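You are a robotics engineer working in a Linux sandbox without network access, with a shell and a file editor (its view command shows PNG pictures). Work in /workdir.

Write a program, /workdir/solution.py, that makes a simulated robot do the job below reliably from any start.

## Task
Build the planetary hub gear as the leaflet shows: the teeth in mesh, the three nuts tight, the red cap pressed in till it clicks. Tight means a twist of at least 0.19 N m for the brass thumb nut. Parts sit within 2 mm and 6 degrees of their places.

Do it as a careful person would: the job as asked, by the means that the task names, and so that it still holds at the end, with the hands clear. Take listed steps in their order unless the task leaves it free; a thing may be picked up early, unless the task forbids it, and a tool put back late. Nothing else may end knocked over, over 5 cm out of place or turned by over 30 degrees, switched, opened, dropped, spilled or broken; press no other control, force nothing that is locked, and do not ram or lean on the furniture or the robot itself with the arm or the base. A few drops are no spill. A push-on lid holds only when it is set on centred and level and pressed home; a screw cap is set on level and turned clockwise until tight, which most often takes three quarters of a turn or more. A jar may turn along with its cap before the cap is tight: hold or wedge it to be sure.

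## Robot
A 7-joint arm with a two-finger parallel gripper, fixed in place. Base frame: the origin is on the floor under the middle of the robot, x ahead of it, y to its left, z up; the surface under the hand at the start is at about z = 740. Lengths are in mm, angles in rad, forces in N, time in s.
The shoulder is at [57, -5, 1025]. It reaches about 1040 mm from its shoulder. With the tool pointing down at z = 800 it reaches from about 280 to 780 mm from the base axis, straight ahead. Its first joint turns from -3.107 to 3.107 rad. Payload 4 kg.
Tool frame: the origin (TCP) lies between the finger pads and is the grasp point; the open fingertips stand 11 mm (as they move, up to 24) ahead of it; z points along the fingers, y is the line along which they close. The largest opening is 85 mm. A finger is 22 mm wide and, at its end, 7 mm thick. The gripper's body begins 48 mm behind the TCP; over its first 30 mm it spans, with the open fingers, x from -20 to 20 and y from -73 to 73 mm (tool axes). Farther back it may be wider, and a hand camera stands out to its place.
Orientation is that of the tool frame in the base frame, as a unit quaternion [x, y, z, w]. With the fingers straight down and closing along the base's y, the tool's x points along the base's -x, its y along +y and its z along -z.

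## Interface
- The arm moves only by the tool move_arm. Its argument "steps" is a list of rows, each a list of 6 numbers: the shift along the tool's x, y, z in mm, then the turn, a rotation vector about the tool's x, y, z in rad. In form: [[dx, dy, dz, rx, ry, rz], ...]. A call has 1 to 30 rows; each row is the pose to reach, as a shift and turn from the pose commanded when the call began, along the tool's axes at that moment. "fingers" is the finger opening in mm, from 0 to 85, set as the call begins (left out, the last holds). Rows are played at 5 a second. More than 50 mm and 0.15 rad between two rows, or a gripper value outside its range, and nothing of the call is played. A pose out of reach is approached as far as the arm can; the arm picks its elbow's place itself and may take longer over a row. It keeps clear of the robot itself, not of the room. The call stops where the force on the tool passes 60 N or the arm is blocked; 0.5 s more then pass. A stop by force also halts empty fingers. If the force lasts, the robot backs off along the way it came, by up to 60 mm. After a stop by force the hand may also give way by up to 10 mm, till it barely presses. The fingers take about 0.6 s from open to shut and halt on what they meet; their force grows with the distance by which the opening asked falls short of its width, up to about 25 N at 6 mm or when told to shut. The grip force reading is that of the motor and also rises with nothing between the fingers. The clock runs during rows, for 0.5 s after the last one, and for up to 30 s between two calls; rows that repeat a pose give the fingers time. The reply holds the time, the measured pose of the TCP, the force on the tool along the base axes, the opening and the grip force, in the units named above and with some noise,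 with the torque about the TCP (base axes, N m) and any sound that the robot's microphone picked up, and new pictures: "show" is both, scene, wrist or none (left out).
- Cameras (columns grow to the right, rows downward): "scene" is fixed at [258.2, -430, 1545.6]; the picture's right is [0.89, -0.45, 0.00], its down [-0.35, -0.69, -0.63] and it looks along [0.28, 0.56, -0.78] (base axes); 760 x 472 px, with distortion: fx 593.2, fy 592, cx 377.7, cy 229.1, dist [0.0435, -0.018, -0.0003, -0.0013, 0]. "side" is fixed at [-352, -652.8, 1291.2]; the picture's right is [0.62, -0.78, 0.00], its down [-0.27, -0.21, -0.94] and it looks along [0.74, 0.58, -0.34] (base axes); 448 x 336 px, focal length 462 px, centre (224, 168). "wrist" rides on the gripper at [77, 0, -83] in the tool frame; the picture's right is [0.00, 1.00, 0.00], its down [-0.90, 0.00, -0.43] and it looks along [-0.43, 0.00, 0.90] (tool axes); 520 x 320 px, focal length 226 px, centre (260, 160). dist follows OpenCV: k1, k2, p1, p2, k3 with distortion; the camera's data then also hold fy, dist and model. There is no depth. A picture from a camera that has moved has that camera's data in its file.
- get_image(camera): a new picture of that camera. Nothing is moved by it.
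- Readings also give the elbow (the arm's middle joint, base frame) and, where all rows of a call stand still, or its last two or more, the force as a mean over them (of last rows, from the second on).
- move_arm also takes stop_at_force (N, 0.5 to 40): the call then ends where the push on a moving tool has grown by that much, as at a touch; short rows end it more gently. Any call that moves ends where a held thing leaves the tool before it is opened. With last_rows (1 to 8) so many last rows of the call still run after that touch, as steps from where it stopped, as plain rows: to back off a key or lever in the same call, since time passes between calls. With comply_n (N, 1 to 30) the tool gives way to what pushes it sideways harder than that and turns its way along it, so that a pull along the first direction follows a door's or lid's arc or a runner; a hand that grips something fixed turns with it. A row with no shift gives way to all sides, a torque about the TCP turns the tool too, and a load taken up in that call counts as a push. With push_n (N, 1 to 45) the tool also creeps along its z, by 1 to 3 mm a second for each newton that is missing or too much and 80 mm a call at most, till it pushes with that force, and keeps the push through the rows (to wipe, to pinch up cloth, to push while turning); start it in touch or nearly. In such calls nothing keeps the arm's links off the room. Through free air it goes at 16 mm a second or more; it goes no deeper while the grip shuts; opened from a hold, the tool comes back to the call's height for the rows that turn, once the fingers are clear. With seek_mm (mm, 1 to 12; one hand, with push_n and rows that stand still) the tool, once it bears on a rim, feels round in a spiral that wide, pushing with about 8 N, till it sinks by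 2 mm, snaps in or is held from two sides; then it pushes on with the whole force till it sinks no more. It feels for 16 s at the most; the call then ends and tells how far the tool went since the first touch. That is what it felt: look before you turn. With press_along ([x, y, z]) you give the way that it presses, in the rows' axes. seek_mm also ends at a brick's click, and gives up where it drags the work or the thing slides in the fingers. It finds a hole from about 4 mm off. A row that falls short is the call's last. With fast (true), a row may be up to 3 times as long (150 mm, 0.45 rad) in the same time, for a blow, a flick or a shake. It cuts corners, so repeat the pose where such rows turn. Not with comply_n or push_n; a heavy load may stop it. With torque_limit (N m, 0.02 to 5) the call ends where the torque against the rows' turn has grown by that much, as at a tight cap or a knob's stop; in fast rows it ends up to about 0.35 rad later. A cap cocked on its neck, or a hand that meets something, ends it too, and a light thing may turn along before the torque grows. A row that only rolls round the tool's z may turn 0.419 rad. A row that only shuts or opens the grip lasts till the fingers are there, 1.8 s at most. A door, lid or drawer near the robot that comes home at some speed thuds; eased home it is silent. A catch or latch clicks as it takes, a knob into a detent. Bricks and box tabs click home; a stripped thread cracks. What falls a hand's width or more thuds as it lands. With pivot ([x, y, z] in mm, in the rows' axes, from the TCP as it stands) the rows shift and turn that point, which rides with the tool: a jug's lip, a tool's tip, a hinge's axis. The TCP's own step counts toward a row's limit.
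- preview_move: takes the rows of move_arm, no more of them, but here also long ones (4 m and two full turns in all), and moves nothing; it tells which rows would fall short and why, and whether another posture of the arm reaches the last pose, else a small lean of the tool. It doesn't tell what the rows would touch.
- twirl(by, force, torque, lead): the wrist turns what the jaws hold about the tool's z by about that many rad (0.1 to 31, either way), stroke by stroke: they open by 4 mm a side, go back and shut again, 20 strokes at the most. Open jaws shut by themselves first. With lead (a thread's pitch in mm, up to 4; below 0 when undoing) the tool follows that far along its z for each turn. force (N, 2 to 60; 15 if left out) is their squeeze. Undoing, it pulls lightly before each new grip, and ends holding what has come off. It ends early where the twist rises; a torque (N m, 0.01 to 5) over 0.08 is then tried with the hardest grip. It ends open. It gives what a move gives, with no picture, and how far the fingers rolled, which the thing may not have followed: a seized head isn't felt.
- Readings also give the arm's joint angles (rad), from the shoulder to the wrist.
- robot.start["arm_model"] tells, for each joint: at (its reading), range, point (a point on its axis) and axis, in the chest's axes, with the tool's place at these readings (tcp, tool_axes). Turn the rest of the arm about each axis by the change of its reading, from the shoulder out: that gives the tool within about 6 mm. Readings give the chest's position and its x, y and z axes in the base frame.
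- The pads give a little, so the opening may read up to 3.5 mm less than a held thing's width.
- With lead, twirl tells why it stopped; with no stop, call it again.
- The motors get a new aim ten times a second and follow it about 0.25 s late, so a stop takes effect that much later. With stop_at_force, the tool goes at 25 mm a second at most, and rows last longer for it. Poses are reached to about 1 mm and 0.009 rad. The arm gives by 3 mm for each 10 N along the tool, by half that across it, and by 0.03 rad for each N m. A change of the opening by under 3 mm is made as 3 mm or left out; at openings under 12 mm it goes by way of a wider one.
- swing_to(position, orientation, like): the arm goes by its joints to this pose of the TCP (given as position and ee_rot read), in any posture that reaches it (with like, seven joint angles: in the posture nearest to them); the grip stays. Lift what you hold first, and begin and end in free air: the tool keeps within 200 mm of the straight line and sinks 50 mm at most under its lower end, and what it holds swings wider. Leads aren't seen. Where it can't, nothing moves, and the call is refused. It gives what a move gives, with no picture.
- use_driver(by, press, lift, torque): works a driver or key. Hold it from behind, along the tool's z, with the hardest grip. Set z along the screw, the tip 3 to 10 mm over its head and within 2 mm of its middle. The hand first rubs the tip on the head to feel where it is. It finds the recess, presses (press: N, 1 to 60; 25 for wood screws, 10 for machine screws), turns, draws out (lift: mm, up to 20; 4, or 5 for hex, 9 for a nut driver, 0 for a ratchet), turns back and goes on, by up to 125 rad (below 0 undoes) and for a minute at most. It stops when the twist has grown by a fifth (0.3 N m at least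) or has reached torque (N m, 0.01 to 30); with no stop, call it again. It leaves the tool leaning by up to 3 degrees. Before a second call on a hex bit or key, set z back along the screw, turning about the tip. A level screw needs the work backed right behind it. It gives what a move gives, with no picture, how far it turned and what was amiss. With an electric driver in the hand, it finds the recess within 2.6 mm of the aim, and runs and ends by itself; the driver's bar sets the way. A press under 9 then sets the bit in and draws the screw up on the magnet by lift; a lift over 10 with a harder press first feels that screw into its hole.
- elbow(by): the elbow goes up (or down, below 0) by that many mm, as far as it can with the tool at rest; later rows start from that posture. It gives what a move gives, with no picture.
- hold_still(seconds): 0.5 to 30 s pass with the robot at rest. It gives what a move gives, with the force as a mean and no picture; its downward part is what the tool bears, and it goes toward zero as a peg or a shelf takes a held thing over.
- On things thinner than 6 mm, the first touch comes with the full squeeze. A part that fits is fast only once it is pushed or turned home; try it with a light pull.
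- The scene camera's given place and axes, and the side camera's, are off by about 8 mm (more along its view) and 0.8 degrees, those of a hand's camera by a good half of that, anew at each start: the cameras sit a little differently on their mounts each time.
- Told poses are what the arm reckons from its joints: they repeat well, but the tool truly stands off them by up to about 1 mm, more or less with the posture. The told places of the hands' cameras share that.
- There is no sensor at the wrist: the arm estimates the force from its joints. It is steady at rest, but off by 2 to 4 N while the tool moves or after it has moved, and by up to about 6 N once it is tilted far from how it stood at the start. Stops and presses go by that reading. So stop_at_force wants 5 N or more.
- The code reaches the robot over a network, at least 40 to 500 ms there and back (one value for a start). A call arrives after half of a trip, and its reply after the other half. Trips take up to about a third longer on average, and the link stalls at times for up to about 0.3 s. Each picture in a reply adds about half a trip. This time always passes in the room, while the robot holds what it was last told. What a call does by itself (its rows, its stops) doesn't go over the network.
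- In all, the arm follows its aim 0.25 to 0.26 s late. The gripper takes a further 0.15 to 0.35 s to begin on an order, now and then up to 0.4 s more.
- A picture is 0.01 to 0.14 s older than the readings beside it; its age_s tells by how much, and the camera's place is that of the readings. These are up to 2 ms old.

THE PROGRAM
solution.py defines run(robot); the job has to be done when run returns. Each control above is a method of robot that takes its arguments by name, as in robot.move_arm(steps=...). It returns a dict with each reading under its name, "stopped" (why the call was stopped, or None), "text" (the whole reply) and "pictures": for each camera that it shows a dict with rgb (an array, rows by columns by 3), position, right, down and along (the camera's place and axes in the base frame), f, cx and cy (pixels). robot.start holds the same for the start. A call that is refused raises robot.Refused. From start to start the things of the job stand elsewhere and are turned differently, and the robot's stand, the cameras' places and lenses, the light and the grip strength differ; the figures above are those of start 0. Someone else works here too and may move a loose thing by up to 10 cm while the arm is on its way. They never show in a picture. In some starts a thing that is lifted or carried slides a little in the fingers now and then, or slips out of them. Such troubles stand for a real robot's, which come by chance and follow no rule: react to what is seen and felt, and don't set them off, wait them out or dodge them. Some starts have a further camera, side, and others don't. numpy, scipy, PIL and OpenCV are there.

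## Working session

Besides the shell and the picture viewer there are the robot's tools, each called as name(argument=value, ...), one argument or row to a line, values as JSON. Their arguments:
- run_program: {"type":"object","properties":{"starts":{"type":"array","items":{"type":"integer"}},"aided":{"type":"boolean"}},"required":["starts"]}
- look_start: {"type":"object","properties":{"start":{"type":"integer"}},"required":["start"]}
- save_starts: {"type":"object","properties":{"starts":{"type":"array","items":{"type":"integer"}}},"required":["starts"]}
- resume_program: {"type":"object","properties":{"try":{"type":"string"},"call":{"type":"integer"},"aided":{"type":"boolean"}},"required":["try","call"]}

Start 0 reads:
t: 0.0
position: [450.2, 91.6, 1084.4]
ee_rot: [0.001, 1.0, 0.0, 0.0]
contact_force: [0.0, 0.0, 0.0]
ft_torque: [0.0, 0.0, 0.0]
finger_gap: 85.3
gripper_force: 0.0
joint angles: [-0.552, 0.426, -1.182, 1.466, 0.394, 1.51, 2.519]
elbow: [199.2, -95.9, 1409.8]
chest position: [0.0, 0.0, 1024.8]
chest axes: [[1.0, -0.0004, 0.0], [0.0004, 1.0, 0.0], [0.0, 0.0, 1.0]]
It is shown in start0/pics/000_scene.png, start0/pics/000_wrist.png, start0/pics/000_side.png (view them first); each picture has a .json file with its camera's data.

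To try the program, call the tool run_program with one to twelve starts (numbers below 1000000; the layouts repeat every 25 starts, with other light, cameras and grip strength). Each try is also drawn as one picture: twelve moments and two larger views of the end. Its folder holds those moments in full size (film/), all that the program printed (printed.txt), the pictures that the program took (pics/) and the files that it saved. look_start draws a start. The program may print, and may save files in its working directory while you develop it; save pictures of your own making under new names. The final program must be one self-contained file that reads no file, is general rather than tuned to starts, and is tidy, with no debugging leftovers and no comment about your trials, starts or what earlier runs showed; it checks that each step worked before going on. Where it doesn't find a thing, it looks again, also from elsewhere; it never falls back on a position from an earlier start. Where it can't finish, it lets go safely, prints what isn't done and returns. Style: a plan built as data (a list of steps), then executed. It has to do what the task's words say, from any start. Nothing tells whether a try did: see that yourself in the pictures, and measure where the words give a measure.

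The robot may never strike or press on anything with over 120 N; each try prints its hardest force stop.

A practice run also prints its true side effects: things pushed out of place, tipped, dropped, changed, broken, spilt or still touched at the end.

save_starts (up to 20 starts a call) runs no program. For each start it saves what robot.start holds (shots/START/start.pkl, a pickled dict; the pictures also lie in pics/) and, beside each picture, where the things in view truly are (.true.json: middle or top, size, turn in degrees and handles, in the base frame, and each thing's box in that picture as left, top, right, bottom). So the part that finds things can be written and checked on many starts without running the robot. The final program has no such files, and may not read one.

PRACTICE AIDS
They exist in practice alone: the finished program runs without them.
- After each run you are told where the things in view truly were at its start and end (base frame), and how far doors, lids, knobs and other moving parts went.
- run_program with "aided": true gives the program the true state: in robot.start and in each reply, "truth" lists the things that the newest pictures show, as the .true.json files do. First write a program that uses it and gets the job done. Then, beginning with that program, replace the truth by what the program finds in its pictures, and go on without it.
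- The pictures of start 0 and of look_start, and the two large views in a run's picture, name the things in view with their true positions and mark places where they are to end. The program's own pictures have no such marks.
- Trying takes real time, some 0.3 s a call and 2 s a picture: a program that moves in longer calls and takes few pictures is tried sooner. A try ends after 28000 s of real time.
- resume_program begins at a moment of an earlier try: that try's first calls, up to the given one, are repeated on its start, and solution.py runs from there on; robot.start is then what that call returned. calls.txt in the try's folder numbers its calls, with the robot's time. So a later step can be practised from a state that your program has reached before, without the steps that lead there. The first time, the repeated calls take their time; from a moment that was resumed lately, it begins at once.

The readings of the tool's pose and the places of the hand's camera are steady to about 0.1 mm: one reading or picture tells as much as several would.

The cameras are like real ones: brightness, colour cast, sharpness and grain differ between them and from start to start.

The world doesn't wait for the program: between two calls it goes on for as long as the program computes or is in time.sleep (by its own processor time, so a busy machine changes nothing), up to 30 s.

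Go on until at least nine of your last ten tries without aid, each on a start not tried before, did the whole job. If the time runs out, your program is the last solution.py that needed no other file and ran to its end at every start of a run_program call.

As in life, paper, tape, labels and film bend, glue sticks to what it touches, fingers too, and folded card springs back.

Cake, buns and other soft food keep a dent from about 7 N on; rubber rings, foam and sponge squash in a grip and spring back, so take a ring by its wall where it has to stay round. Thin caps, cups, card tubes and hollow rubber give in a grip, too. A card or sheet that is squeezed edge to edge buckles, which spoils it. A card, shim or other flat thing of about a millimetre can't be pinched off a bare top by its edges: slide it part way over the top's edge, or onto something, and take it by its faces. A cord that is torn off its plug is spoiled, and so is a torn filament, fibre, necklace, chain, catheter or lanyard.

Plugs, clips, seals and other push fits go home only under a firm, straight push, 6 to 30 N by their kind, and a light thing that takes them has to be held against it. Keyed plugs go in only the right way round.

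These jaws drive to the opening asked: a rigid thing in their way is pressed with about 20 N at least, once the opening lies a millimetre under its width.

```bash
cd /workdir; ls -laR . | head -50; for f in start0/pics/*.json; do echo $f; cat $f; echo; done; nproc; free -g; python3 -V
```

```text
.:
total 16
drwxr-xr-x  4 agent agent 4096 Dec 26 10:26 .
drwxr-xr-x 22 root  root  4096 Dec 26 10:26 ..
drwxr-xr-x  2 agent agent 4096 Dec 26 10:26 pics
drwxr-xr-x  3 agent agent 4096 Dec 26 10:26 start0

./pics:
total 8
drwxr-xr-x 2 agent agent 4096 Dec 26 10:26 .
drwxr-xr-x 4 agent agent 4096 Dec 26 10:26 ..

./start0:
total 12
drwxr-xr-x 3 agent agent 4096 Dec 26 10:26 .
drwxr-xr-x 4 agent agent 4096 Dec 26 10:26 ..
drwxr-xr-x 2 agent agent 4096 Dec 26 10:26 pics

./start0/pics:
total 932
drwxr-xr-x 2 agent agent   4096 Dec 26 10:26 .
drwxr-xr-x 3 agent agent   4096 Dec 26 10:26 ..
-rw-r--r-- 1 agent agent    275 Jan  1  1970 000_scene.json
-rw-r--r-- 1 agent agent 489309 Jan  1  1970 000_scene.png
-rw-r--r-- 1 agent agent    198 Jan  1  1970 000_side.json
-rw-r--r-- 1 agent agent 217216 Jan  1  1970 000_side.png
-rw-r--r-- 1 agent agent    194 Jan  1  1970 000_wrist.json
-rw-r--r-- 1 agent agent 220281 Jan  1  1970 000_wrist.png
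start0/pics/000_scene.json
{"position": [258.2, -430.0, 1545.6], "right": [0.893, -0.4501, 0.0], "down": [-0.3501, -0.6946, -0.6284], "along": [0.2829, 0.5612, -0.7779], "f": 593.2, "cx": 377.7, "cy": 229.1, "fy": 592.0, "dist": [0.0435, -0.018, -0.0003, -0.0013, 0], "model": "radial", "age_s": 0.043}
start0/pics/000_side.json
{"position": [-352.0, -652.8, 1291.2], "right": [0.6216, -0.7833, 0.0], "down": [-0.2688, -0.2133, -0.9393], "along": [0.7358, 0.5839, -0.3431], "f": 461.6, "cx": 224.0, "cy": 168.0, "age_s": 0.028}
start0/pics/000_wrist.json
{"position": [373.2, 91.8, 1168.0], "right": [0.0008, 1.0, -0.0001], "down": [0.9025, -0.0007, 0.4306], "along": [0.4306, -0.0004, -0.9025], "f": 225.6, "cx": 260.0, "cy": 160.0, "age_s": 0.053}
2
               total        used        free      shared  buff/cache   available
Mem:               3           0           3           0           0           3
Swap:              0           0           0
Python 3.13.15
```

View /workdir/start0/pics/000_scene.png

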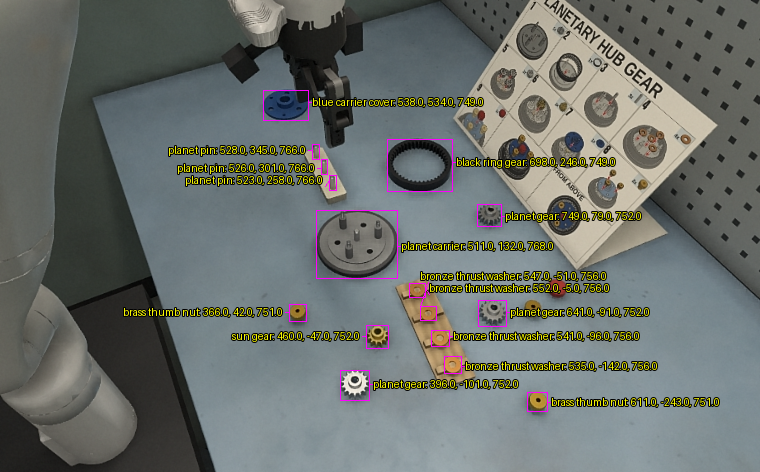

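View /workdir/start0/pics/000_wrist.png

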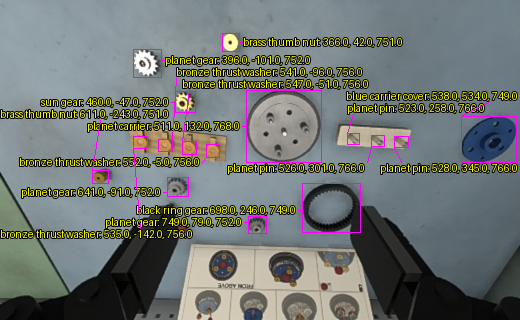

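View /workdir/start0/pics/000_side.png

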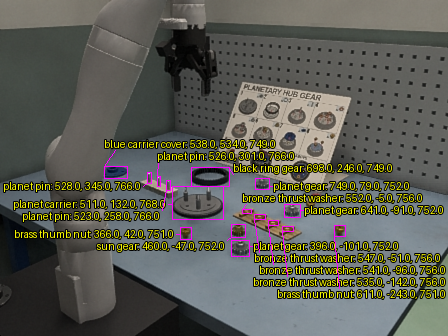

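save_starts(
  starts=[0,1,2,3,4,5,6,7,8,9,10,11,12,13,14,15,16,17,18,19],
)

```text
shots/0: start.pkl, pics/000_scene.true.json, pics/000_wrist.true.json, pics/000_side.true.json
shots/1: start.pkl, pics/000_scene.true.json, pics/000_wrist.true.json, pics/000_side.true.json
shots/2: start.pkl, pics/000_scene.true.json, pics/000_wrist.true.json, pics/000_side.true.json
shots/3: start.pkl, pics/000_scene.true.json, pics/000_wrist.true.json, pics/000_side.true.json
shots/4: start.pkl, pics/000_scene.true.json, pics/000_wrist.true.json, pics/000_side.true.json
shots/5: start.pkl, pics/000_scene.true.json, pics/000_wrist.true.json, pics/000_side.true.json
shots/6: start.pkl, pics/000_scene.true.json, pics/000_wrist.true.json, pics/000_side.true.json
shots/7: start.pkl, pics/000_scene.true.json, pics/000_wrist.true.json, pics/000_side.true.json
shots/8: start.pkl, pics/000_scene.true.json, pics/000_wrist.true.json, pics/000_side.true.json
shots/9: start.pkl, pics/000_scene.true.json, pics/000_wrist.true.json, pics/000_side.true.json
shots/10: start.pkl, pics/000_scene.true.json, pics/000_wrist.true.json, pics/000_side.true.json
shots/11: start.pkl, pics/000_scene.true.json, pics/000_wrist.true.json, pics/000_side.true.json
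shots/12: start.pkl, pics/000_scene.true.json, pics/000_wrist.true.json, pics/000_side.true.json
shots/13: start.pkl, pics/000_scene.true.json, pics/000_wrist.true.json, pics/000_side.true.json
shots/14: start.pkl, pics/000_scene.true.json, pics/000_wrist.true.json, pics/000_side.true.json
shots/15: start.pkl, pics/000_scene.true.json, pics/000_wrist.true.json, pics/000_side.true.json
shots/16: start.pkl, pics/000_scene.true.json, pics/000_wrist.true.json, pics/000_side.true.json
shots/17: start.pkl, pics/000_scene.true.json, pics/000_wrist.true.json, pics/000_side.true.json
shots/18: start.pkl, pics/000_scene.true.json, pics/000_wrist.true.json, pics/000_side.true.json
shots/19: start.pkl, pics/000_scene.true.json, pics/000_wrist.true.json, pics/000_side.true.json
```

```bash
cd /workdir; ls -la shots/0 shots/0/pics; python3 -c "
import json,pickle
for c in ['scene','wrist']:
    d=json.load(open(f'shots/0/pics/000_{c}.true.json'))
    print(type(d))
    for t in (d if isinstance(d,list) else d.items()): print(t)
s=pickle.load(open('shots/0/start.pkl','rb'))
for k,v in s.items():
    if k=='pictures':
        for c,p in v.items(): print(c,{a:(b if a!='rgb' else b.shape) for a,b in p.items()})
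    else: print(k,v)
"; pip list 2>/dev/null
```

```text
shots/0:
total 1996
drwxr-xr-x  3 agent agent    4096 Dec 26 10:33 .
drwxr-xr-x 22 agent agent    4096 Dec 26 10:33 ..
drwxr-xr-x  2 agent agent    4096 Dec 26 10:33 pics
-rw-r--r--  1 agent agent 2030119 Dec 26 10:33 start.pkl

shots/0/pics:
total 892
drwxr-xr-x 2 agent agent   4096 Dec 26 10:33 .
drwxr-xr-x 3 agent agent   4096 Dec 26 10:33 ..
-rw-r--r-- 1 agent agent    275 Jan  1  1970 000_scene.json
-rw-r--r-- 1 agent agent 475994 Jan  1  1970 000_scene.png
-rw-r--r-- 1 agent agent   2798 Jan  1  1970 000_scene.true.json
-rw-r--r-- 1 agent agent    198 Jan  1  1970 000_side.json
-rw-r--r-- 1 agent agent 197532 Jan  1  1970 000_side.png
-rw-r--r-- 1 agent agent   2799 Jan  1  1970 000_side.true.json
-rw-r--r-- 1 agent agent    194 Jan  1  1970 000_wrist.json
-rw-r--r-- 1 agent agent 196678 Jan  1  1970 000_wrist.png
-rw-r--r-- 1 agent agent   2792 Jan  1  1970 000_wrist.true.json
<class 'dict'>
('time_s', 0.0)
('things', [{'name': 'planet carrier', 'centre': [511.0, 132.0, 768.0], 'size': [140.0, 140.0, 56.0], 'yaw': -166.0, 'tilt': 0, 'foot_top_z': [740.0, 796.0], 'box': [316, 210, 397, 278]}, {'name': 'black ring gear', 'centre': [698.0, 246.0, 749.0], 'size': [123.0, 124.0, 19.0], 'yaw': 121.0, 'tilt': 0, 'foot_top_z': [740.0, 759.0], 'box': [387, 139, 452, 191]}, {'name': 'planet pin', 'centre': [528.0, 345.0, 766.0], 'size': [10.0, 10.0, 44.0], 'yaw': -94.0, 'tilt': 0, 'foot_top_z': [744.0, 788.0], 'box': [312, 144, 319, 159]}, {'name': 'planet gear', 'centre': [641.0, -91.0, 752.0], 'size': [41.0, 41.0, 24.0], 'yaw': 18.0, 'tilt': 0, 'foot_top_z': [740.0, 764.0], 'box': [478, 300, 506, 326]}, {'name': 'planet pin', 'centre': [526.0, 301.0, 766.0], 'size': [10.0, 10.0, 44.0], 'yaw': -94.0, 'tilt': 0, 'foot_top_z':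 [744.0, 788.0], 'box': [321, 159, 327, 174]}, {'name': 'planet gear', 'centre': [396.0, -101.0, 752.0], 'size': [41.0, 41.0, 24.0], 'yaw': 76.0, 'tilt': 0, 'foot_top_z': [740.0, 764.0], 'box': [340, 370, 369, 400]}, {'name': 'planet pin', 'centre': [523.0, 258.0, 766.0], 'size': [10.0, 10.0, 44.0], 'yaw': -94.0, 'tilt': 0, 'foot_top_z': [744.0, 788.0], 'box': [329, 175, 336, 190]}, {'name': 'planet gear', 'centre': [749.0, 79.0, 752.0], 'size': [41.0, 41.0, 24.0], 'yaw': -56.0, 'tilt': 0, 'foot_top_z': [740.0, 764.0], 'box': [477, 204, 501, 226]}, {'name': 'bronze thrust washer', 'centre': [552.0, -5.0, 756.0], 'size': [26.0, 26.0, 2.0], 'yaw': -97.0, 'tilt': 0, 'foot_top_z': [755.0, 757.0], 'box': [409, 283, 425, 297]}, {'name': 'bronze thrust washer', 'centre': [547.0, -51.0, 756.0], 'size': [26.0, 26.0, 2.0], 'yaw': -97.0, 'tilt': 0, 'foot_top_z': [755.0, 757.0], 'box': [420, 306, 436, 320]}, {'name': 'bronze thrust washer', 'centre': [541.0, -96.0, 756.0], 'size': [26.0, 26.0, 2.0], 'yaw': -97.0, 'tilt': 0, 'foot_top_z': [755.0, 757.0], 'box': [431, 330, 449, 346]}, {'name': 'bronze thrust washer', 'centre': [535.0, -142.0, 756.0], 'size': [26.0, 26.0, 2.0], 'yaw': -97.0, 'tilt': 0, 'foot_top_z': [755.0, 757.0], 'box': [444, 356, 461, 373]}, {'name': 'sun gear', 'centre': [460.0, -47.0, 752.0], 'size': [34.0, 34.0, 24.0], 'yaw': -65.0, 'tilt': 0, 'foot_top_z': [740.0, 764.0], 'box': [366, 325, 388, 348]}, {'name': 'blue carrier cover', 'centre': [538.0, 534.0, 749.0], 'size': [94.0, 94.0, 18.0], 'yaw': 93.0, 'tilt': 0, 'foot_top_z': [740.0, 758.0], 'box': [263, 90, 308, 120]}, {'name': 'brass thumb nut', 'centre': [366.0, 42.0, 751.0], 'size': [25.0, 25.0, 22.0], 'yaw': -156.0, 'tilt': 0, 'foot_top_z': [740.0, 762.0], 'box': [289, 304, 306, 321]}, {'name': 'brass thumb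 nut', 'centre': [611.0, -243.0, 751.0], 'size': [25.0, 25.0, 22.0], 'yaw': -176.0, 'tilt': 0, 'foot_top_z': [740.0, 762.0], 'box': [527, 392, 547, 411]}])
<class 'dict'>
('time_s', 0.0)
('things', [{'name': 'planet carrier', 'centre': [511.0, 132.0, 768.0], 'size': [140.0, 140.0, 56.0], 'yaw': -166.0, 'tilt': 0, 'foot_top_z': [740.0, 796.0], 'box': [246, 90, 321, 162]}, {'name': 'black ring gear', 'centre': [698.0, 246.0, 749.0], 'size': [123.0, 124.0, 19.0], 'yaw': 121.0, 'tilt': 0, 'foot_top_z': [740.0, 759.0], 'box': [302, 183, 360, 232]}, {'name': 'planet pin', 'centre': [528.0, 345.0, 766.0], 'size': [10.0, 10.0, 44.0], 'yaw': -94.0, 'tilt': 0, 'foot_top_z': [744.0, 788.0], 'box': [394, 136, 408, 147]}, {'name': 'planet gear', 'centre': [641.0, -91.0, 752.0], 'size': [41.0, 41.0, 24.0], 'yaw': 18.0, 'tilt': 0, 'foot_top_z': [740.0, 764.0], 'box': [167, 177, 188, 196]}, {'name': 'planet pin', 'centre': [526.0, 301.0, 766.0], 'size': [10.0, 10.0, 44.0], 'yaw': -94.0, 'tilt': 0, 'foot_top_z': [744.0, 788.0], 'box': [371, 135, 384, 146]}, {'name': 'planet gear', 'centre': [396.0, -101.0, 752.0], 'size': [41.0, 41.0, 24.0], 'yaw': 76.0, 'tilt': 0, 'foot_top_z': [740.0, 764.0], 'box': [133, 49, 161, 77]}, {'name': 'planet pin', 'centre': [523.0, 258.0, 766.0], 'size': [10.0, 10.0, 44.0], 'yaw': -94.0, 'tilt': 0, 'foot_top_z': [744.0, 788.0], 'box': [347, 133, 359, 144]}, {'name': 'planet gear', 'centre': [749.0, 79.0, 752.0], 'size': [41.0, 41.0, 24.0], 'yaw': -56.0, 'tilt': 0, 'foot_top_z': [740.0, 764.0], 'box': [248, 216, 266, 233]}, {'name': 'bronze thrust washer', 'centre': [552.0, -5.0, 756.0], 'size': [26.0, 26.0, 2.0], 'yaw': -97.0, 'tilt': 0, 'foot_top_z': [755.0, 757.0], 'box': [206, 144, 219, 157]}, {'name': 'bronze thrust washer', 'centre': [547.0, -51.0, 756.0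], 'size': [26.0, 26.0, 2.0], 'yaw': -97.0, 'tilt': 0, 'foot_top_z': [755.0, 757.0], 'box': [182, 141, 196, 154]}, {'name': 'bronze thrust washer', 'centre': [541.0, -96.0, 756.0], 'size': [26.0, 26.0, 2.0], 'yaw': -97.0, 'tilt': 0, 'foot_top_z': [755.0, 757.0], 'box': [158, 139, 172, 151]}, {'name': 'bronze thrust washer', 'centre': [535.0, -142.0, 756.0], 'size': [26.0, 26.0, 2.0], 'yaw': -97.0, 'tilt': 0, 'foot_top_z': [755.0, 757.0], 'box': [133, 136, 147, 148]}, {'name': 'sun gear', 'centre': [460.0, -47.0, 752.0], 'size': [34.0, 34.0, 24.0], 'yaw': -65.0, 'tilt': 0, 'foot_top_z': [740.0, 764.0], 'box': [175, 91, 195, 112]}, {'name': 'blue carrier cover', 'centre': [538.0, 534.0, 749.0], 'size': [94.0, 94.0, 18.0], 'yaw': 93.0, 'tilt': 0, 'foot_top_z': [740.0, 758.0], 'box': [461, 116, 516, 162]}, {'name': 'brass thumb nut', 'centre': [366.0, 42.0, 751.0], 'size': [25.0, 25.0, 22.0], 'yaw': -156.0, 'tilt': 0, 'foot_top_z': [740.0, 762.0], 'box': [222, 33, 239, 51]}, {'name': 'brass thumb nut', 'centre': [611.0, -243.0, 751.0], 'size': [25.0, 25.0, 22.0], 'yaw': -176.0, 'tilt': 0, 'foot_top_z': [740.0, 762.0], 'box': [92, 170, 108, 183]}])
stopped None
text t: 0.0
position: [450.2, 91.6, 1084.4]
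ee_rot: [0.001, 1.0, 0.0, 0.0]
contact_force: [0.0, 0.0, 0.0]
ft_torque: [0.0, 0.0, 0.0]
finger_gap: 85.3
gripper_force: 0.0
joint angles: [-0.552, 0.426, -1.182, 1.466, 0.394, 1.51, 2.519]
elbow: [199.2, -95.9, 1409.8]
chest position: [0.0, 0.0, 1024.8]
chest axes: [[1.0, -0.0004, 0.0], [0.0004, 1.0, 0.0], [0.0, 0.0, 1.0]]
t 0.0
position [450.2, 91.6, 1084.4]
ee_rot [0.001, 1.0, 0.0, 0.0]
contact_force [0.0, 0.0, 0.0]
ft_torque [0.0, 0.0, 0.0]
finger_gap 85.3
gripper_force 0.0
joint angles [-0.552, 0.426, -1.182, 1.466, 0.394, 1.51, 2.519]
elbow [199.2, -95.9, 1409.8]
chest position [0.0, 0.0, 1024.8]
chest axes [[1.0, -0.0004, 0.0], [0.0004, 1.0, 0.0], [0.0, 0.0, 1.0]]
scene {'position': array([ 258.2, -430. , 1545.6]), 'right': array([ 0.893 , -0.4501,  0.    ]), 'down': array([-0.3501, -0.6946, -0.6284]), 'along': array([ 0.2829,  0.5612, -0.7779]), 'f': 593.2, 'cx': 377.7, 'cy': 229.1, 'fy': 592.0, 'dist': array([ 0.0435, -0.018 , -0.0003, -0.0013,  0.    ]), 'model': 'radial', 'age_s': 0.043, 'rgb': (472, 760, 3)}
wrist {'position': array([ 373.2,   91.8, 1168. ]), 'right': array([ 8.e-04,  1.e+00, -1.e-04]), 'down': array([ 9.025e-01, -7.000e-04,  4.306e-01]), 'along': array([ 4.306e-01, -4.000e-04, -9.025e-01]), 'f': 225.6, 'cx': 260.0, 'cy': 160.0, 'age_s': 0.053, 'rgb': (320, 520, 3)}
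side {'position': array([-352. , -652.8, 1291.2]), 'right': array([ 0.6216, -0.7833,  0.    ]), 'down': array([-0.2688, -0.2133, -0.9393]), 'along': array([ 0.7358,  0.5839, -0.3431]), 'f': 461.6, 'cx': 224.0, 'cy': 168.0, 'age_s': 0.028, 'rgb': (336, 448, 3)}
arm_model {'at': [-0.55065, 0.42638, -1.18141, 1.46573, 0.39357, 1.51041, 2.51868], 'range': [[-3.05433, 3.05433], [-2.19911, 2.19911], [-3.05433, 3.05433], [0.03491, 2.53073], [-3.05433, 3.05433], [-2.04204, 2.04204], [-3.05433, 3.05433]], 'point': [[60.0, 0.0, -128.4], [57.2, -4.6, 0.0], [128.0, -55.5, 191.5], [198.8, -96.2, 385.5], [364.6, 29.9, 375.3], [450.5, 91.6, 368.9], [450.3, 91.7, 201.4]], 'axis': [[0.0, 0.0, 1.0], [0.5233, 0.8522, 0.0], [-0.3524, 0.2164, -0.9105], [-0.5191, 0.7643, 0.3826], [-0.8113, -0.5815, 0.0607], [-0.5826, 0.8128, -0.0002], [0.0001, 0.0004, 1.0]], 'slides': [False, False, False, False, False, False, False], 'tcp': [450.3, 91.6, 59.4], 'tool_axes': [[-1.0, 0.001, 0.0001], [0.001, 1.0, -0.0004], [-0.0001, -0.0004, -1.0]]}
```

View /workdir/shots/0/pics/000_scene.png

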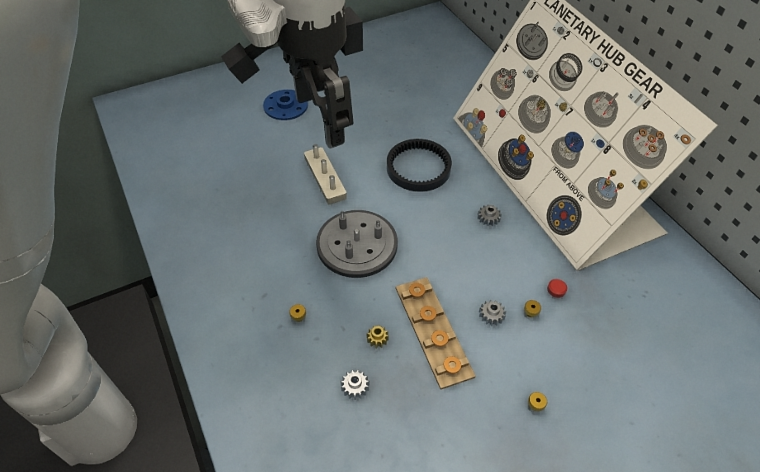

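```bash
cd /workdir; mkdir -p tmp; python3 -c "
import cv2,numpy as np
for k in range(0,20,4):
    ims=[cv2.imread(f'shots/{i}/pics/000_scene.png') for i in range(k,k+4)]
    print([i.shape for i in ims])
    ims=[cv2.resize(i,(760,472)) for i in ims]
    cv2.imwrite(f'tmp/m{k}.png',np.vstack([np.hstack(ims[:2]),np.hstack(ims[2:])]))
ims=[cv2.imread(f'shots/{i}/pics/000_wrist.png') for i in range(0,20)]
print([i.shape for i in ims])
ims=[cv2.resize(i,(520,320)) for i in ims]
cv2.imwrite('tmp/w0.png',np.vstack([np.hstack(ims[i:i+3]) for i in range(0,9,3)]))
cv2.imwrite('tmp/w1.png',np.vstack([np.hstack(ims[i:i+3]) for i in range(9,18,3)]))
"
```

```text
[(472, 760, 3), (472, 760, 3), (472, 760, 3), (472, 760, 3)]
[(472, 760, 3), (472, 760, 3), (472, 760, 3), (472, 760, 3)]
[(472, 760, 3), (472, 760, 3), (472, 760, 3), (472, 760, 3)]
[(472, 760, 3), (472, 760, 3), (472, 760, 3), (472, 760, 3)]
[(472, 760, 3), (472, 760, 3), (472, 760, 3), (472, 760, 3)]
[(320, 520, 3), (320, 520, 3), (320, 520, 3), (320, 520, 3), (320, 520, 3), (320, 520, 3), (320, 520, 3), (320, 520, 3), (320, 520, 3), (320, 520, 3), (320, 520, 3), (320, 520, 3), (320, 520, 3), (320, 520, 3), (320, 520, 3), (320, 520, 3), (320, 520, 3), (320, 520, 3), (320, 520, 3), (320, 520, 3)]
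```

View /workdir/tmp/m0.png

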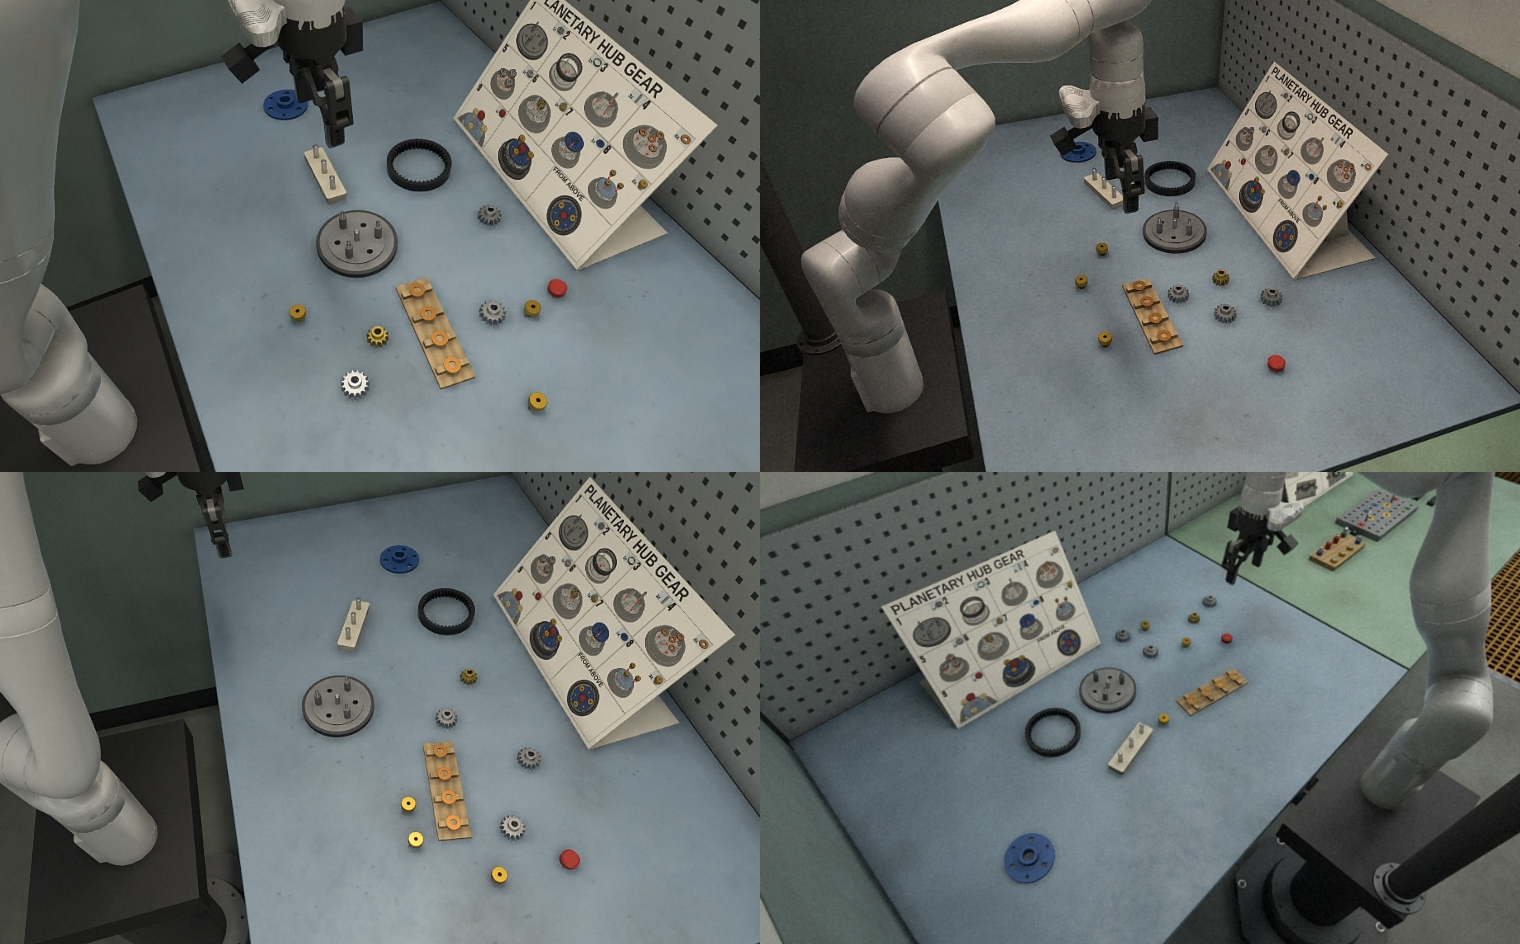

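View /workdir/tmp/w0.png

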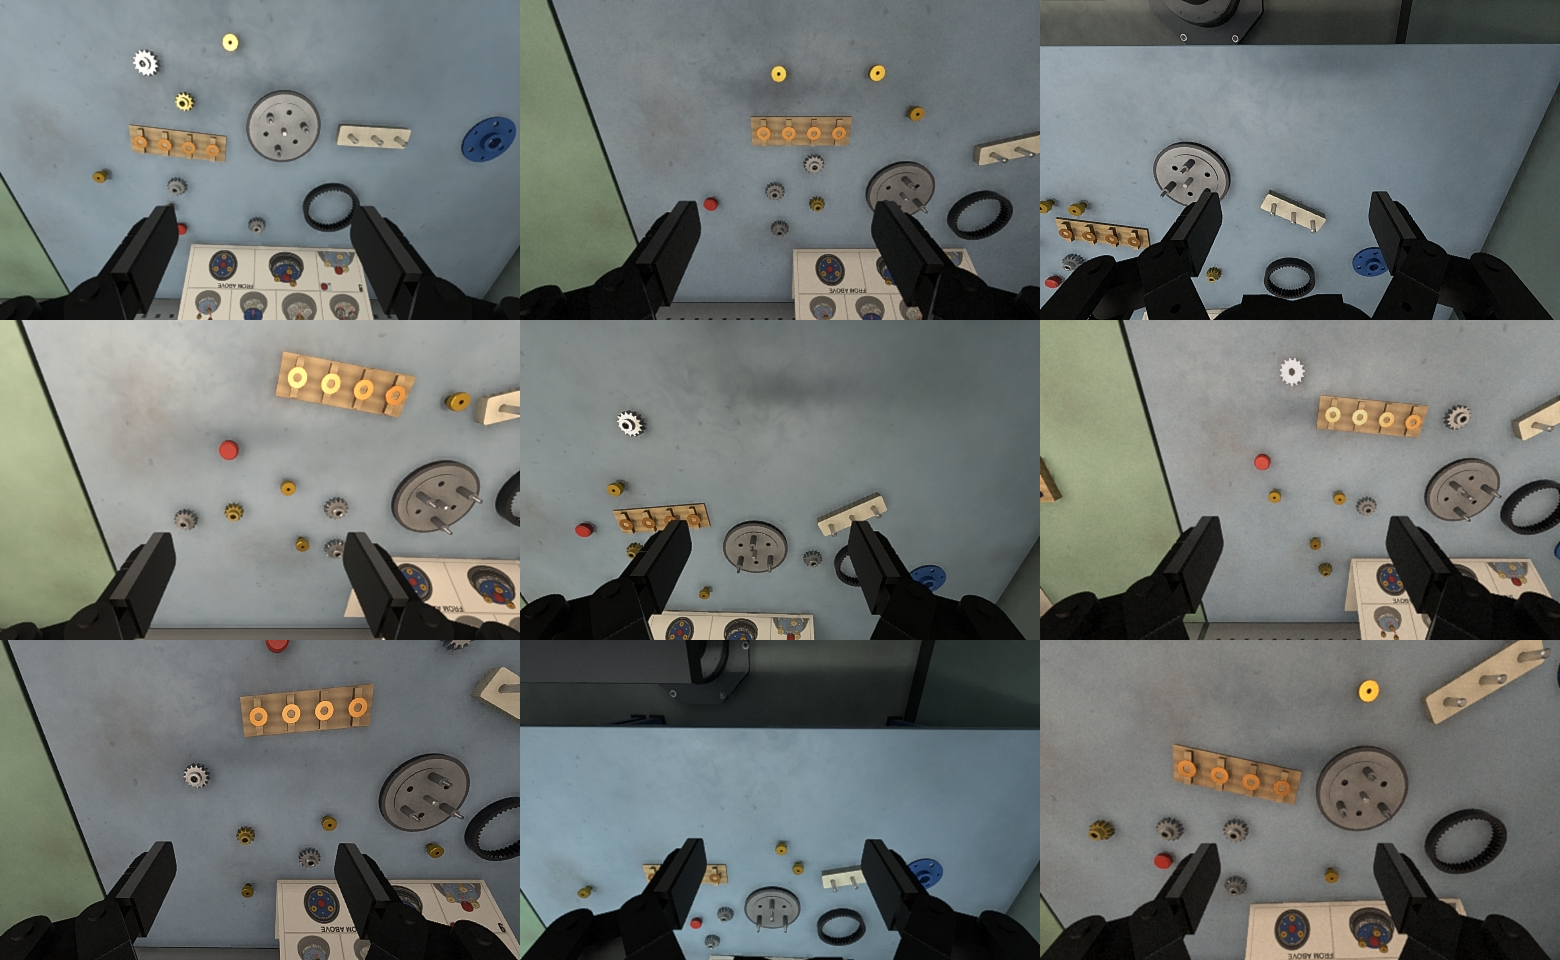

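```bash
cd /workdir; python3 -c "
import json,pickle,glob,collections,numpy as np
R=collections.defaultdict(list)
for i in range(20):
    s=pickle.load(open(f'shots/{i}/start.pkl','rb'))
    seen={}
    for f in glob.glob(f'shots/{i}/pics/*.true.json'):
        for t in json.load(open(f))['things']:
            seen[(t['name'],tuple(t['centre']))]=t
    c=[t for t in seen.values() if t['name']=='planet carrier'][0]
    w=s['pictures']['wrist']
    print(i,s['position'],s['ee_rot'],list(s['pictures']),len(seen),c['centre'],c['yaw'],c['size'],round(w['f'],1),w.get('dist'),s['chest position'], s['joint angles'])
    for t in seen.values(): R[t['name']].append(t['centre']+t['size']+t['foot_top_z']+[np.hypot(*t['centre'][:2])])
for k,v in R.items():
    v=np.array(v);print(k,len(v),v.min(0),v.max(0))
"
```

```text
0 [450.2, 91.6, 1084.4] [0.001, 1.0, 0.0, 0.0] ['scene', 'wrist', 'side'] 16 [511.0, 132.0, 768.0] -166.0 [140.0, 140.0, 56.0] 225.6 None [0.0, 0.0, 1024.8] [-0.552, 0.426, -1.182, 1.466, 0.394, 1.51, 2.519]
1 [463.6, -18.9, 1074.4] [0.001, 1.0, 0.0, 0.001] ['scene', 'wrist', 'side'] 16 [658.0, 232.0, 768.0] 34.0 [140.0, 140.0, 56.0] 225.6 None [-0.0, -0.0, 1025.1] [2.171, -0.714, 1.449, 1.539, 0.712, 1.672, 2.468]
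2 [318.9, 364.5, 1027.7] [0.001, 1.0, 0.0, 0.0] ['scene', 'wrist', 'side'] 16 [454.0, 164.0, 768.0] 16.0 [140.0, 140.0, 56.0] 225.6 None [0.1, 0.0, 1024.9] [0.953, 0.349, 0.002, 1.491, 0.0, 1.302, 2.19]
3 [539.4, -66.5, 1009.0] [0.002, 1.0, 0.0, 0.001] ['scene', 'wrist', 'side'] 16 [663.0, 237.0, 768.0] 99.0 [140.0, 140.0, 56.0] 225.6 None [-0.1, 0.3, 1025.0] [0.34, 0.515, 0.785, 1.424, -0.365, 1.351, -2.686]
4 [330.9, 319.5, 1040.1] [0.001, 1.0, 0.0, 0.0] ['scene', 'wrist', 'side'] 16 [602.0, 274.0, 768.0] -88.0 [140.0, 140.0, 56.0] 225.6 None [0.0, -0.1, 1024.9] [0.833, 0.278, -0.044, 1.552, 0.012, 1.312, 2.264]
5 [464.5, -200.0, 1064.0] [0.0, 1.0, 0.0, 0.0] ['scene', 'wrist', 'side'] 16 [609.0, 121.0, 768.0] 83.0 [140.0, 140.0, 56.0] 225.6 None [0.0, 0.1, 1024.8] [-0.031, 0.372, 0.642, 1.401, -0.222, 1.442, -2.471]
6 [536.6, -86.3, 1009.8] [0.0, 1.0, 0.0, -0.001] ['scene', 'wrist', 'side'] 16 [612.0, 189.0, 768.0] -85.0 [140.0, 140.0, 56.0] 225.6 None [-0.1, -0.0, 1024.7] [0.26, 0.501, 0.716, 1.415, -0.328, 1.346, -2.674]
7 [253.5, 356.7, 1051.8] [0.001, 1.0, 0.0, 0.0] ['scene', 'wrist', 'side'] 16 [663.0, 339.0, 768.0] -90.0 [140.0, 140.0, 56.0] 225.6 None [-0.1, 0.0, 1024.8] [1.063, 0.241, -0.012, 1.562, 0.003, 1.339, 2.066]
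8 [523.8, 145.1, 979.8] [0.001, 1.0, 0.0, 0.001] ['scene', 'wrist', 'side'] 16 [582.0, 243.0, 768.0] -92.0 [140.0, 140.0, 56.0] 225.6 None [0.1, -0.1, 1024.7] [-0.176, 0.606, -0.817, 1.438, 0.447, 1.29, 2.464]
9 [447.5, 308.3, 1067.7] [0.001, 1.0, 0.0, 0.0] ['scene', 'wrist', 'side'] 16 [575.0, 103.0, 768.0] -87.0 [140.0, 140.0, 56.0] 225.6 None [-0.0, 0.0, 1025.0] [0.595, 0.452, -0.126, 1.206, 0.056, 1.485, 2.428]
10 [452.0, -82.4, 1082.9] [0.001, 1.0, 0.0, 0.0] ['scene', 'wrist', 'side'] 16 [591.0, 172.0, 768.0] 180.0 [140.0, 140.0, 56.0] 225.6 None [0.0, 0.1, 1024.7] [0.044, 0.215, 0.326, 1.504, -0.07, 1.435, -2.859]
11 [424.2, 177.2, 1037.8] [0.001, 1.0, 0.0, 0.0] ['scene', 'wrist', 'side'] 16 [544.0, 213.0, 768.0] 175.0 [140.0, 140.0, 56.0] 225.6 None [0.1, -0.2, 1024.8] [-0.026, 0.311, -0.642, 1.583, 0.19, 1.312, 2.499]
12 [357.7, 288.9, 1052.3] [0.0, 1.0, 0.0, 0.0] ['scene', 'wrist', 'side'] 16 [465.0, 318.0, 768.0] 21.0 [140.0, 140.0, 56.0] 225.6 None [-0.1, -0.0, 1024.8] [0.716, 0.264, -0.068, 1.532, 0.017, 1.347, 2.356]
13 [414.7, 198.4, 1046.4] [0.001, 1.0, 0.0, 0.0] ['scene', 'wrist', 'side'] 16 [730.0, 192.0, 768.0] -10.0 [140.0, 140.0, 56.0] 225.6 None [-0.1, 0.1, 1024.7] [0.031, 0.307, -0.642, 1.559, 0.187, 1.339, 2.445]
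14 [505.0, 148.7, 996.8] [0.0, 1.0, 0.0, 0.0] ['scene', 'wrist', 'side'] 16 [474.0, 315.0, 768.0] -77.0 [140.0, 140.0, 56.0] 225.6 None [0.1, 0.2, 1024.7] [-0.199, 0.562, -0.86, 1.461, 0.431, 1.314, 2.449]
15 [434.7, -97.9, 1080.3] [-0.001, 1.0, 0.0, -0.001] ['scene', 'wrist', 'side'] 16 [470.0, 221.0, 768.0] 170.0 [140.0, 140.0, 56.0] 225.6 None [-0.1, -0.2, 1024.7] [0.29, 0.202, 0.686, 1.56, -0.129, 1.428, -2.735]
16 [419.5, -156.1, 1087.2] [0.0, 1.0, 0.0, 0.0] ['scene', 'wrist', 'side'] 16 [543.0, 114.0, 768.0] -162.0 [140.0, 140.0, 56.0] 225.6 None [-0.0, -0.0, 1024.8] [0.093, 0.208, 0.641, 1.527, -0.124, 1.449, -2.588]
17 [390.0, 243.3, 997.5] [0.0, 1.0, 0.0, 0.0] ['scene', 'wrist', 'side'] 16 [605.0, 170.0, 768.0] -84.0 [140.0, 140.0, 56.0] 225.6 None [0.1, -0.0, 1024.8] [0.365, 0.314, -0.356, 1.667, 0.117, 1.182, 2.393]
18 [474.8, -54.6, 1004.5] [0.0, 1.0, 0.0, 0.0] ['scene', 'wrist', 'side'] 16 [690.0, 292.0, 768.0] 98.0 [140.0, 140.0, 56.0] 225.6 None [0.1, 0.1, 1024.8] [0.754, 0.665, 1.515, 1.667, -0.668, 1.461, -2.309]
19 [426.1, 101.9, 1073.7] [0.0, 1.0, 0.0, 0.001] ['scene', 'wrist', 'side'] 16 [697.0, 155.0, 768.0] 77.0 [140.0, 140.0, 56.0] 225.6 None [-0.2, -0.1, 1024.9] [-0.616, 0.421, -1.297, 1.557, 0.407, 1.471, 2.443]
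planet carrier 20 [454.         103.         768.         140.         140.
  56.         740.         796.         482.71316535] [730.         339.         768.         140.         140.
  56.         740.         796.         754.82713253]
black ring gear 20 [444.         246.         749.         123.         124.
  19.         740.         759.         632.16769927] [793.         518.         749.         123.         124.
  19.         740.         759.         908.83716913]
planet pin 60 [406.         191.         766.          10.          10.
  44.         744.         788.         503.51266121] [628.        565.        766.         10.         10.         44.
 744.        788.        784.9917197]
planet gear 60 [ 334.         -288.          752.           41.           41.
   24.          740.          764.          334.14966707] [866.        401.        752.         41.         41.         24.
 740.        764.        875.5552524]
bronze thrust washer 80 [ 457.         -187.          756.           26.           26.
    2.          755.          757.          468.35990435] [725.         218.         756.          26.          26.
   2.         755.         757.         726.33394523]
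sun gear 20 [ 382.         -273.          752.           34.           34.
   24.          740.          764.          405.82385341] [877.         171.         752.          34.          34.
  24.         740.         764.         897.56615355]
blue carrier cover 20 [404.         433.         749.          94.          94.
  18.         740.         758.         617.69328959] [799.         709.         749.          94.          94.
  18.         740.         758.         989.67519924]
brass thumb nut 40 [ 354.         -243.          751.           25.           25.
   22.          740.          762.          363.37308651] [835.         396.         751.          25.          25.
  22.         740.         762.         835.07245195]
```

View /workdir/tmp/m4.png

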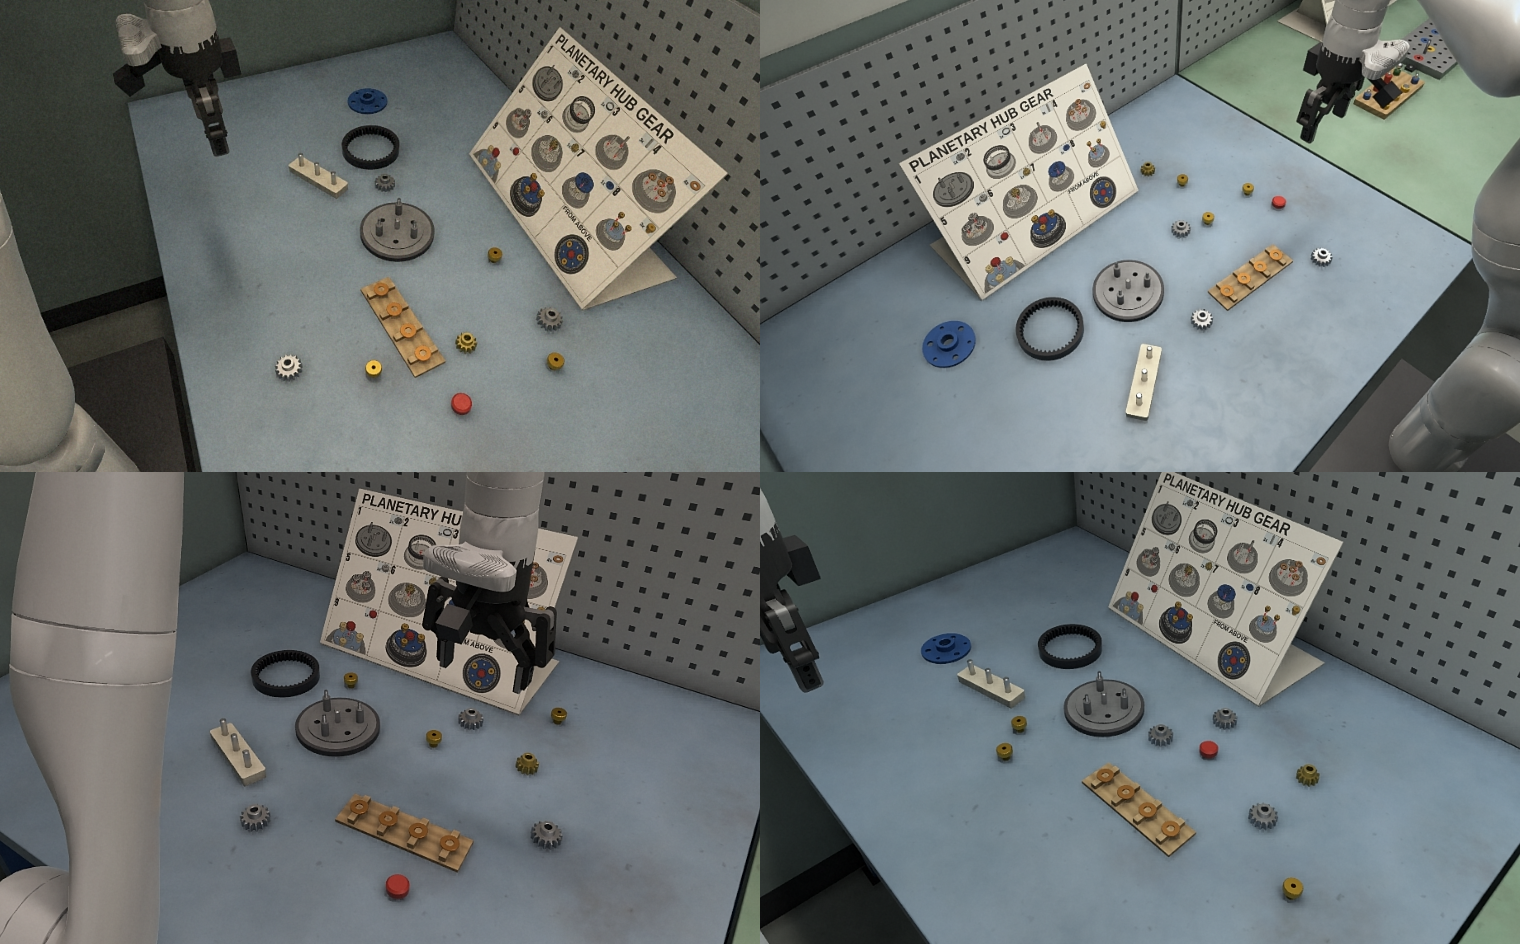

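```bash
cd /workdir; cat > tmp/geo.py <<'E'
import numpy as np, cv2, json, pickle
def ray(c,u,v):
    K=np.array([[c['f'],0,c['cx']],[0,c.get('fy',c['f']),c['cy']],[0,0,1.]])
    d=c.get('dist'); d=np.zeros(5) if d is None else np.array(d,float)
    n=cv2.undistortPoints(np.array([[[u,v]]],float),K,d)[0,0]
    return n[0]*np.array(c['right'])+n[1]*np.array(c['down'])+np.array(c['along'])
def onz(c,u,v,z):
    r=ray(c,u,v);p=np.array(c['position']);return p+r*(z-p[2])/r[2]
E
python3 -c "
import sys;sys.path.insert(0,'tmp')
from geo import *
c=json.load(open('shots/0/pics/000_scene.json'))
for uv in [(454,119),(579,269),(667,233),(557,288),(532,308)]: print(onz(c,*uv,740))
for z in (900,950,1000):print(onz(c,717,126,z))
print(onz(c,557,286,755),onz(c,532,305,762))
"
```

```text
[821.74256679 340.32117616 740.        ]
[809.6224367  -74.06390469 740.        ]
[992.6023539  -81.10613734 740.        ]
[754.18329185 -88.04863109 740.        ]
[ 695.95230479 -100.74969539  740.        ]
[1075.99892815  -19.36752404  900.        ]
[1012.66257993  -51.1699153   950.        ]
[ 949.32623172  -82.97230656 1000.        ]
[747.29296668 -91.36687326 755.        ] [ 687.19389696 -105.36130321  762.        ]
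```

```bash
cd /workdir; cat > solution.py <<'E'
import numpy as np, pickle
from scipy.spatial.transform import Rotation as Ro, Slerp
CAM_P=np.array([77,0,-83.]); CAM_A=np.array([-0.4306,0,0.9025])
DOWN=np.array([[-1,0,0],[0,1,0],[0,0,-1.]])
class Arm:
    def __init__(s,robot):
        s.r=robot; s.take(robot.start); s.log=[]
    def take(s,rep):
        s.rep=rep; s.p=np.array(rep['position'],float); s.R=Ro.from_quat(rep['ee_rot']).as_matrix()
    def go(s,p,R,**kw):
        p=np.array(p,float)
        for it in range(5):
            d=s.R.T@(p-s.p); w=Ro.from_matrix(s.R.T@R).as_rotvec()
            n=int(max(1,np.ceil(np.linalg.norm(d)/40),np.ceil(np.linalg.norm(w)/0.13)))
            rows=[list(d*k/n)+list(w*k/n) for k in range(1,min(n,28)+1)]
            rows.append(rows[-1])
            s.take(s.r.move_arm(steps=rows,**kw))
            if n<=28: break
        print('go',p.round(1),'err',(s.p-p).round(1),Ro.from_matrix(R.T@s.R).as_rotvec().round(3),s.rep['stopped'],s.rep['t'],s.rep['contact_force'])
    def shot(s,tag):
        rep=s.r.get_image(camera='wrist')
        s.log.append((tag,rep))
def run(robot):
    a=Arm(robot)
    R=Ro.from_euler('y',-46,degrees=True).as_matrix()@DOWN
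    n=np.array([-0.95,0.028,0.31]); up=np.array([0.31,0,0.95]); le=np.array([0.028,1,0])
    base=np.array([816,133,740.])
    first=True
    for h in (250,170,105):
        ys=(-150,-50,50,150) if h!=170 else (150,50,-50,-150)
        for y in ys:
            cam=base+up*h+le*y+n*150
            a.go(cam-R@CAM_P,R)
            a.shot(f'leaf{h}_{y}')
    print(a.rep['text']); print(a.log[-1][1]['text']); print(a.log[-1][1].keys())
    a.go([550,130,1000],DOWN)
    for name,c in [('carrier',(511,132)),('ring',(698,246)),('pins',(526,301)),('cover',(538,534)),('wash',(547,-51)),('sun',(460,-47)),('planet',(396,-101)),('nut',(366,42)),('cap',(747,-91))]:
        for k,(dx,z) in enumerate(((40,830),(0,830),(-40,830))):
            a.go([c[0]+dx,c[1],z],DOWN)
            a.shot(f'{name}{k}')
    pickle.dump(a.log,open('log.pkl','wb'))
E
```

```text
(no output)
```

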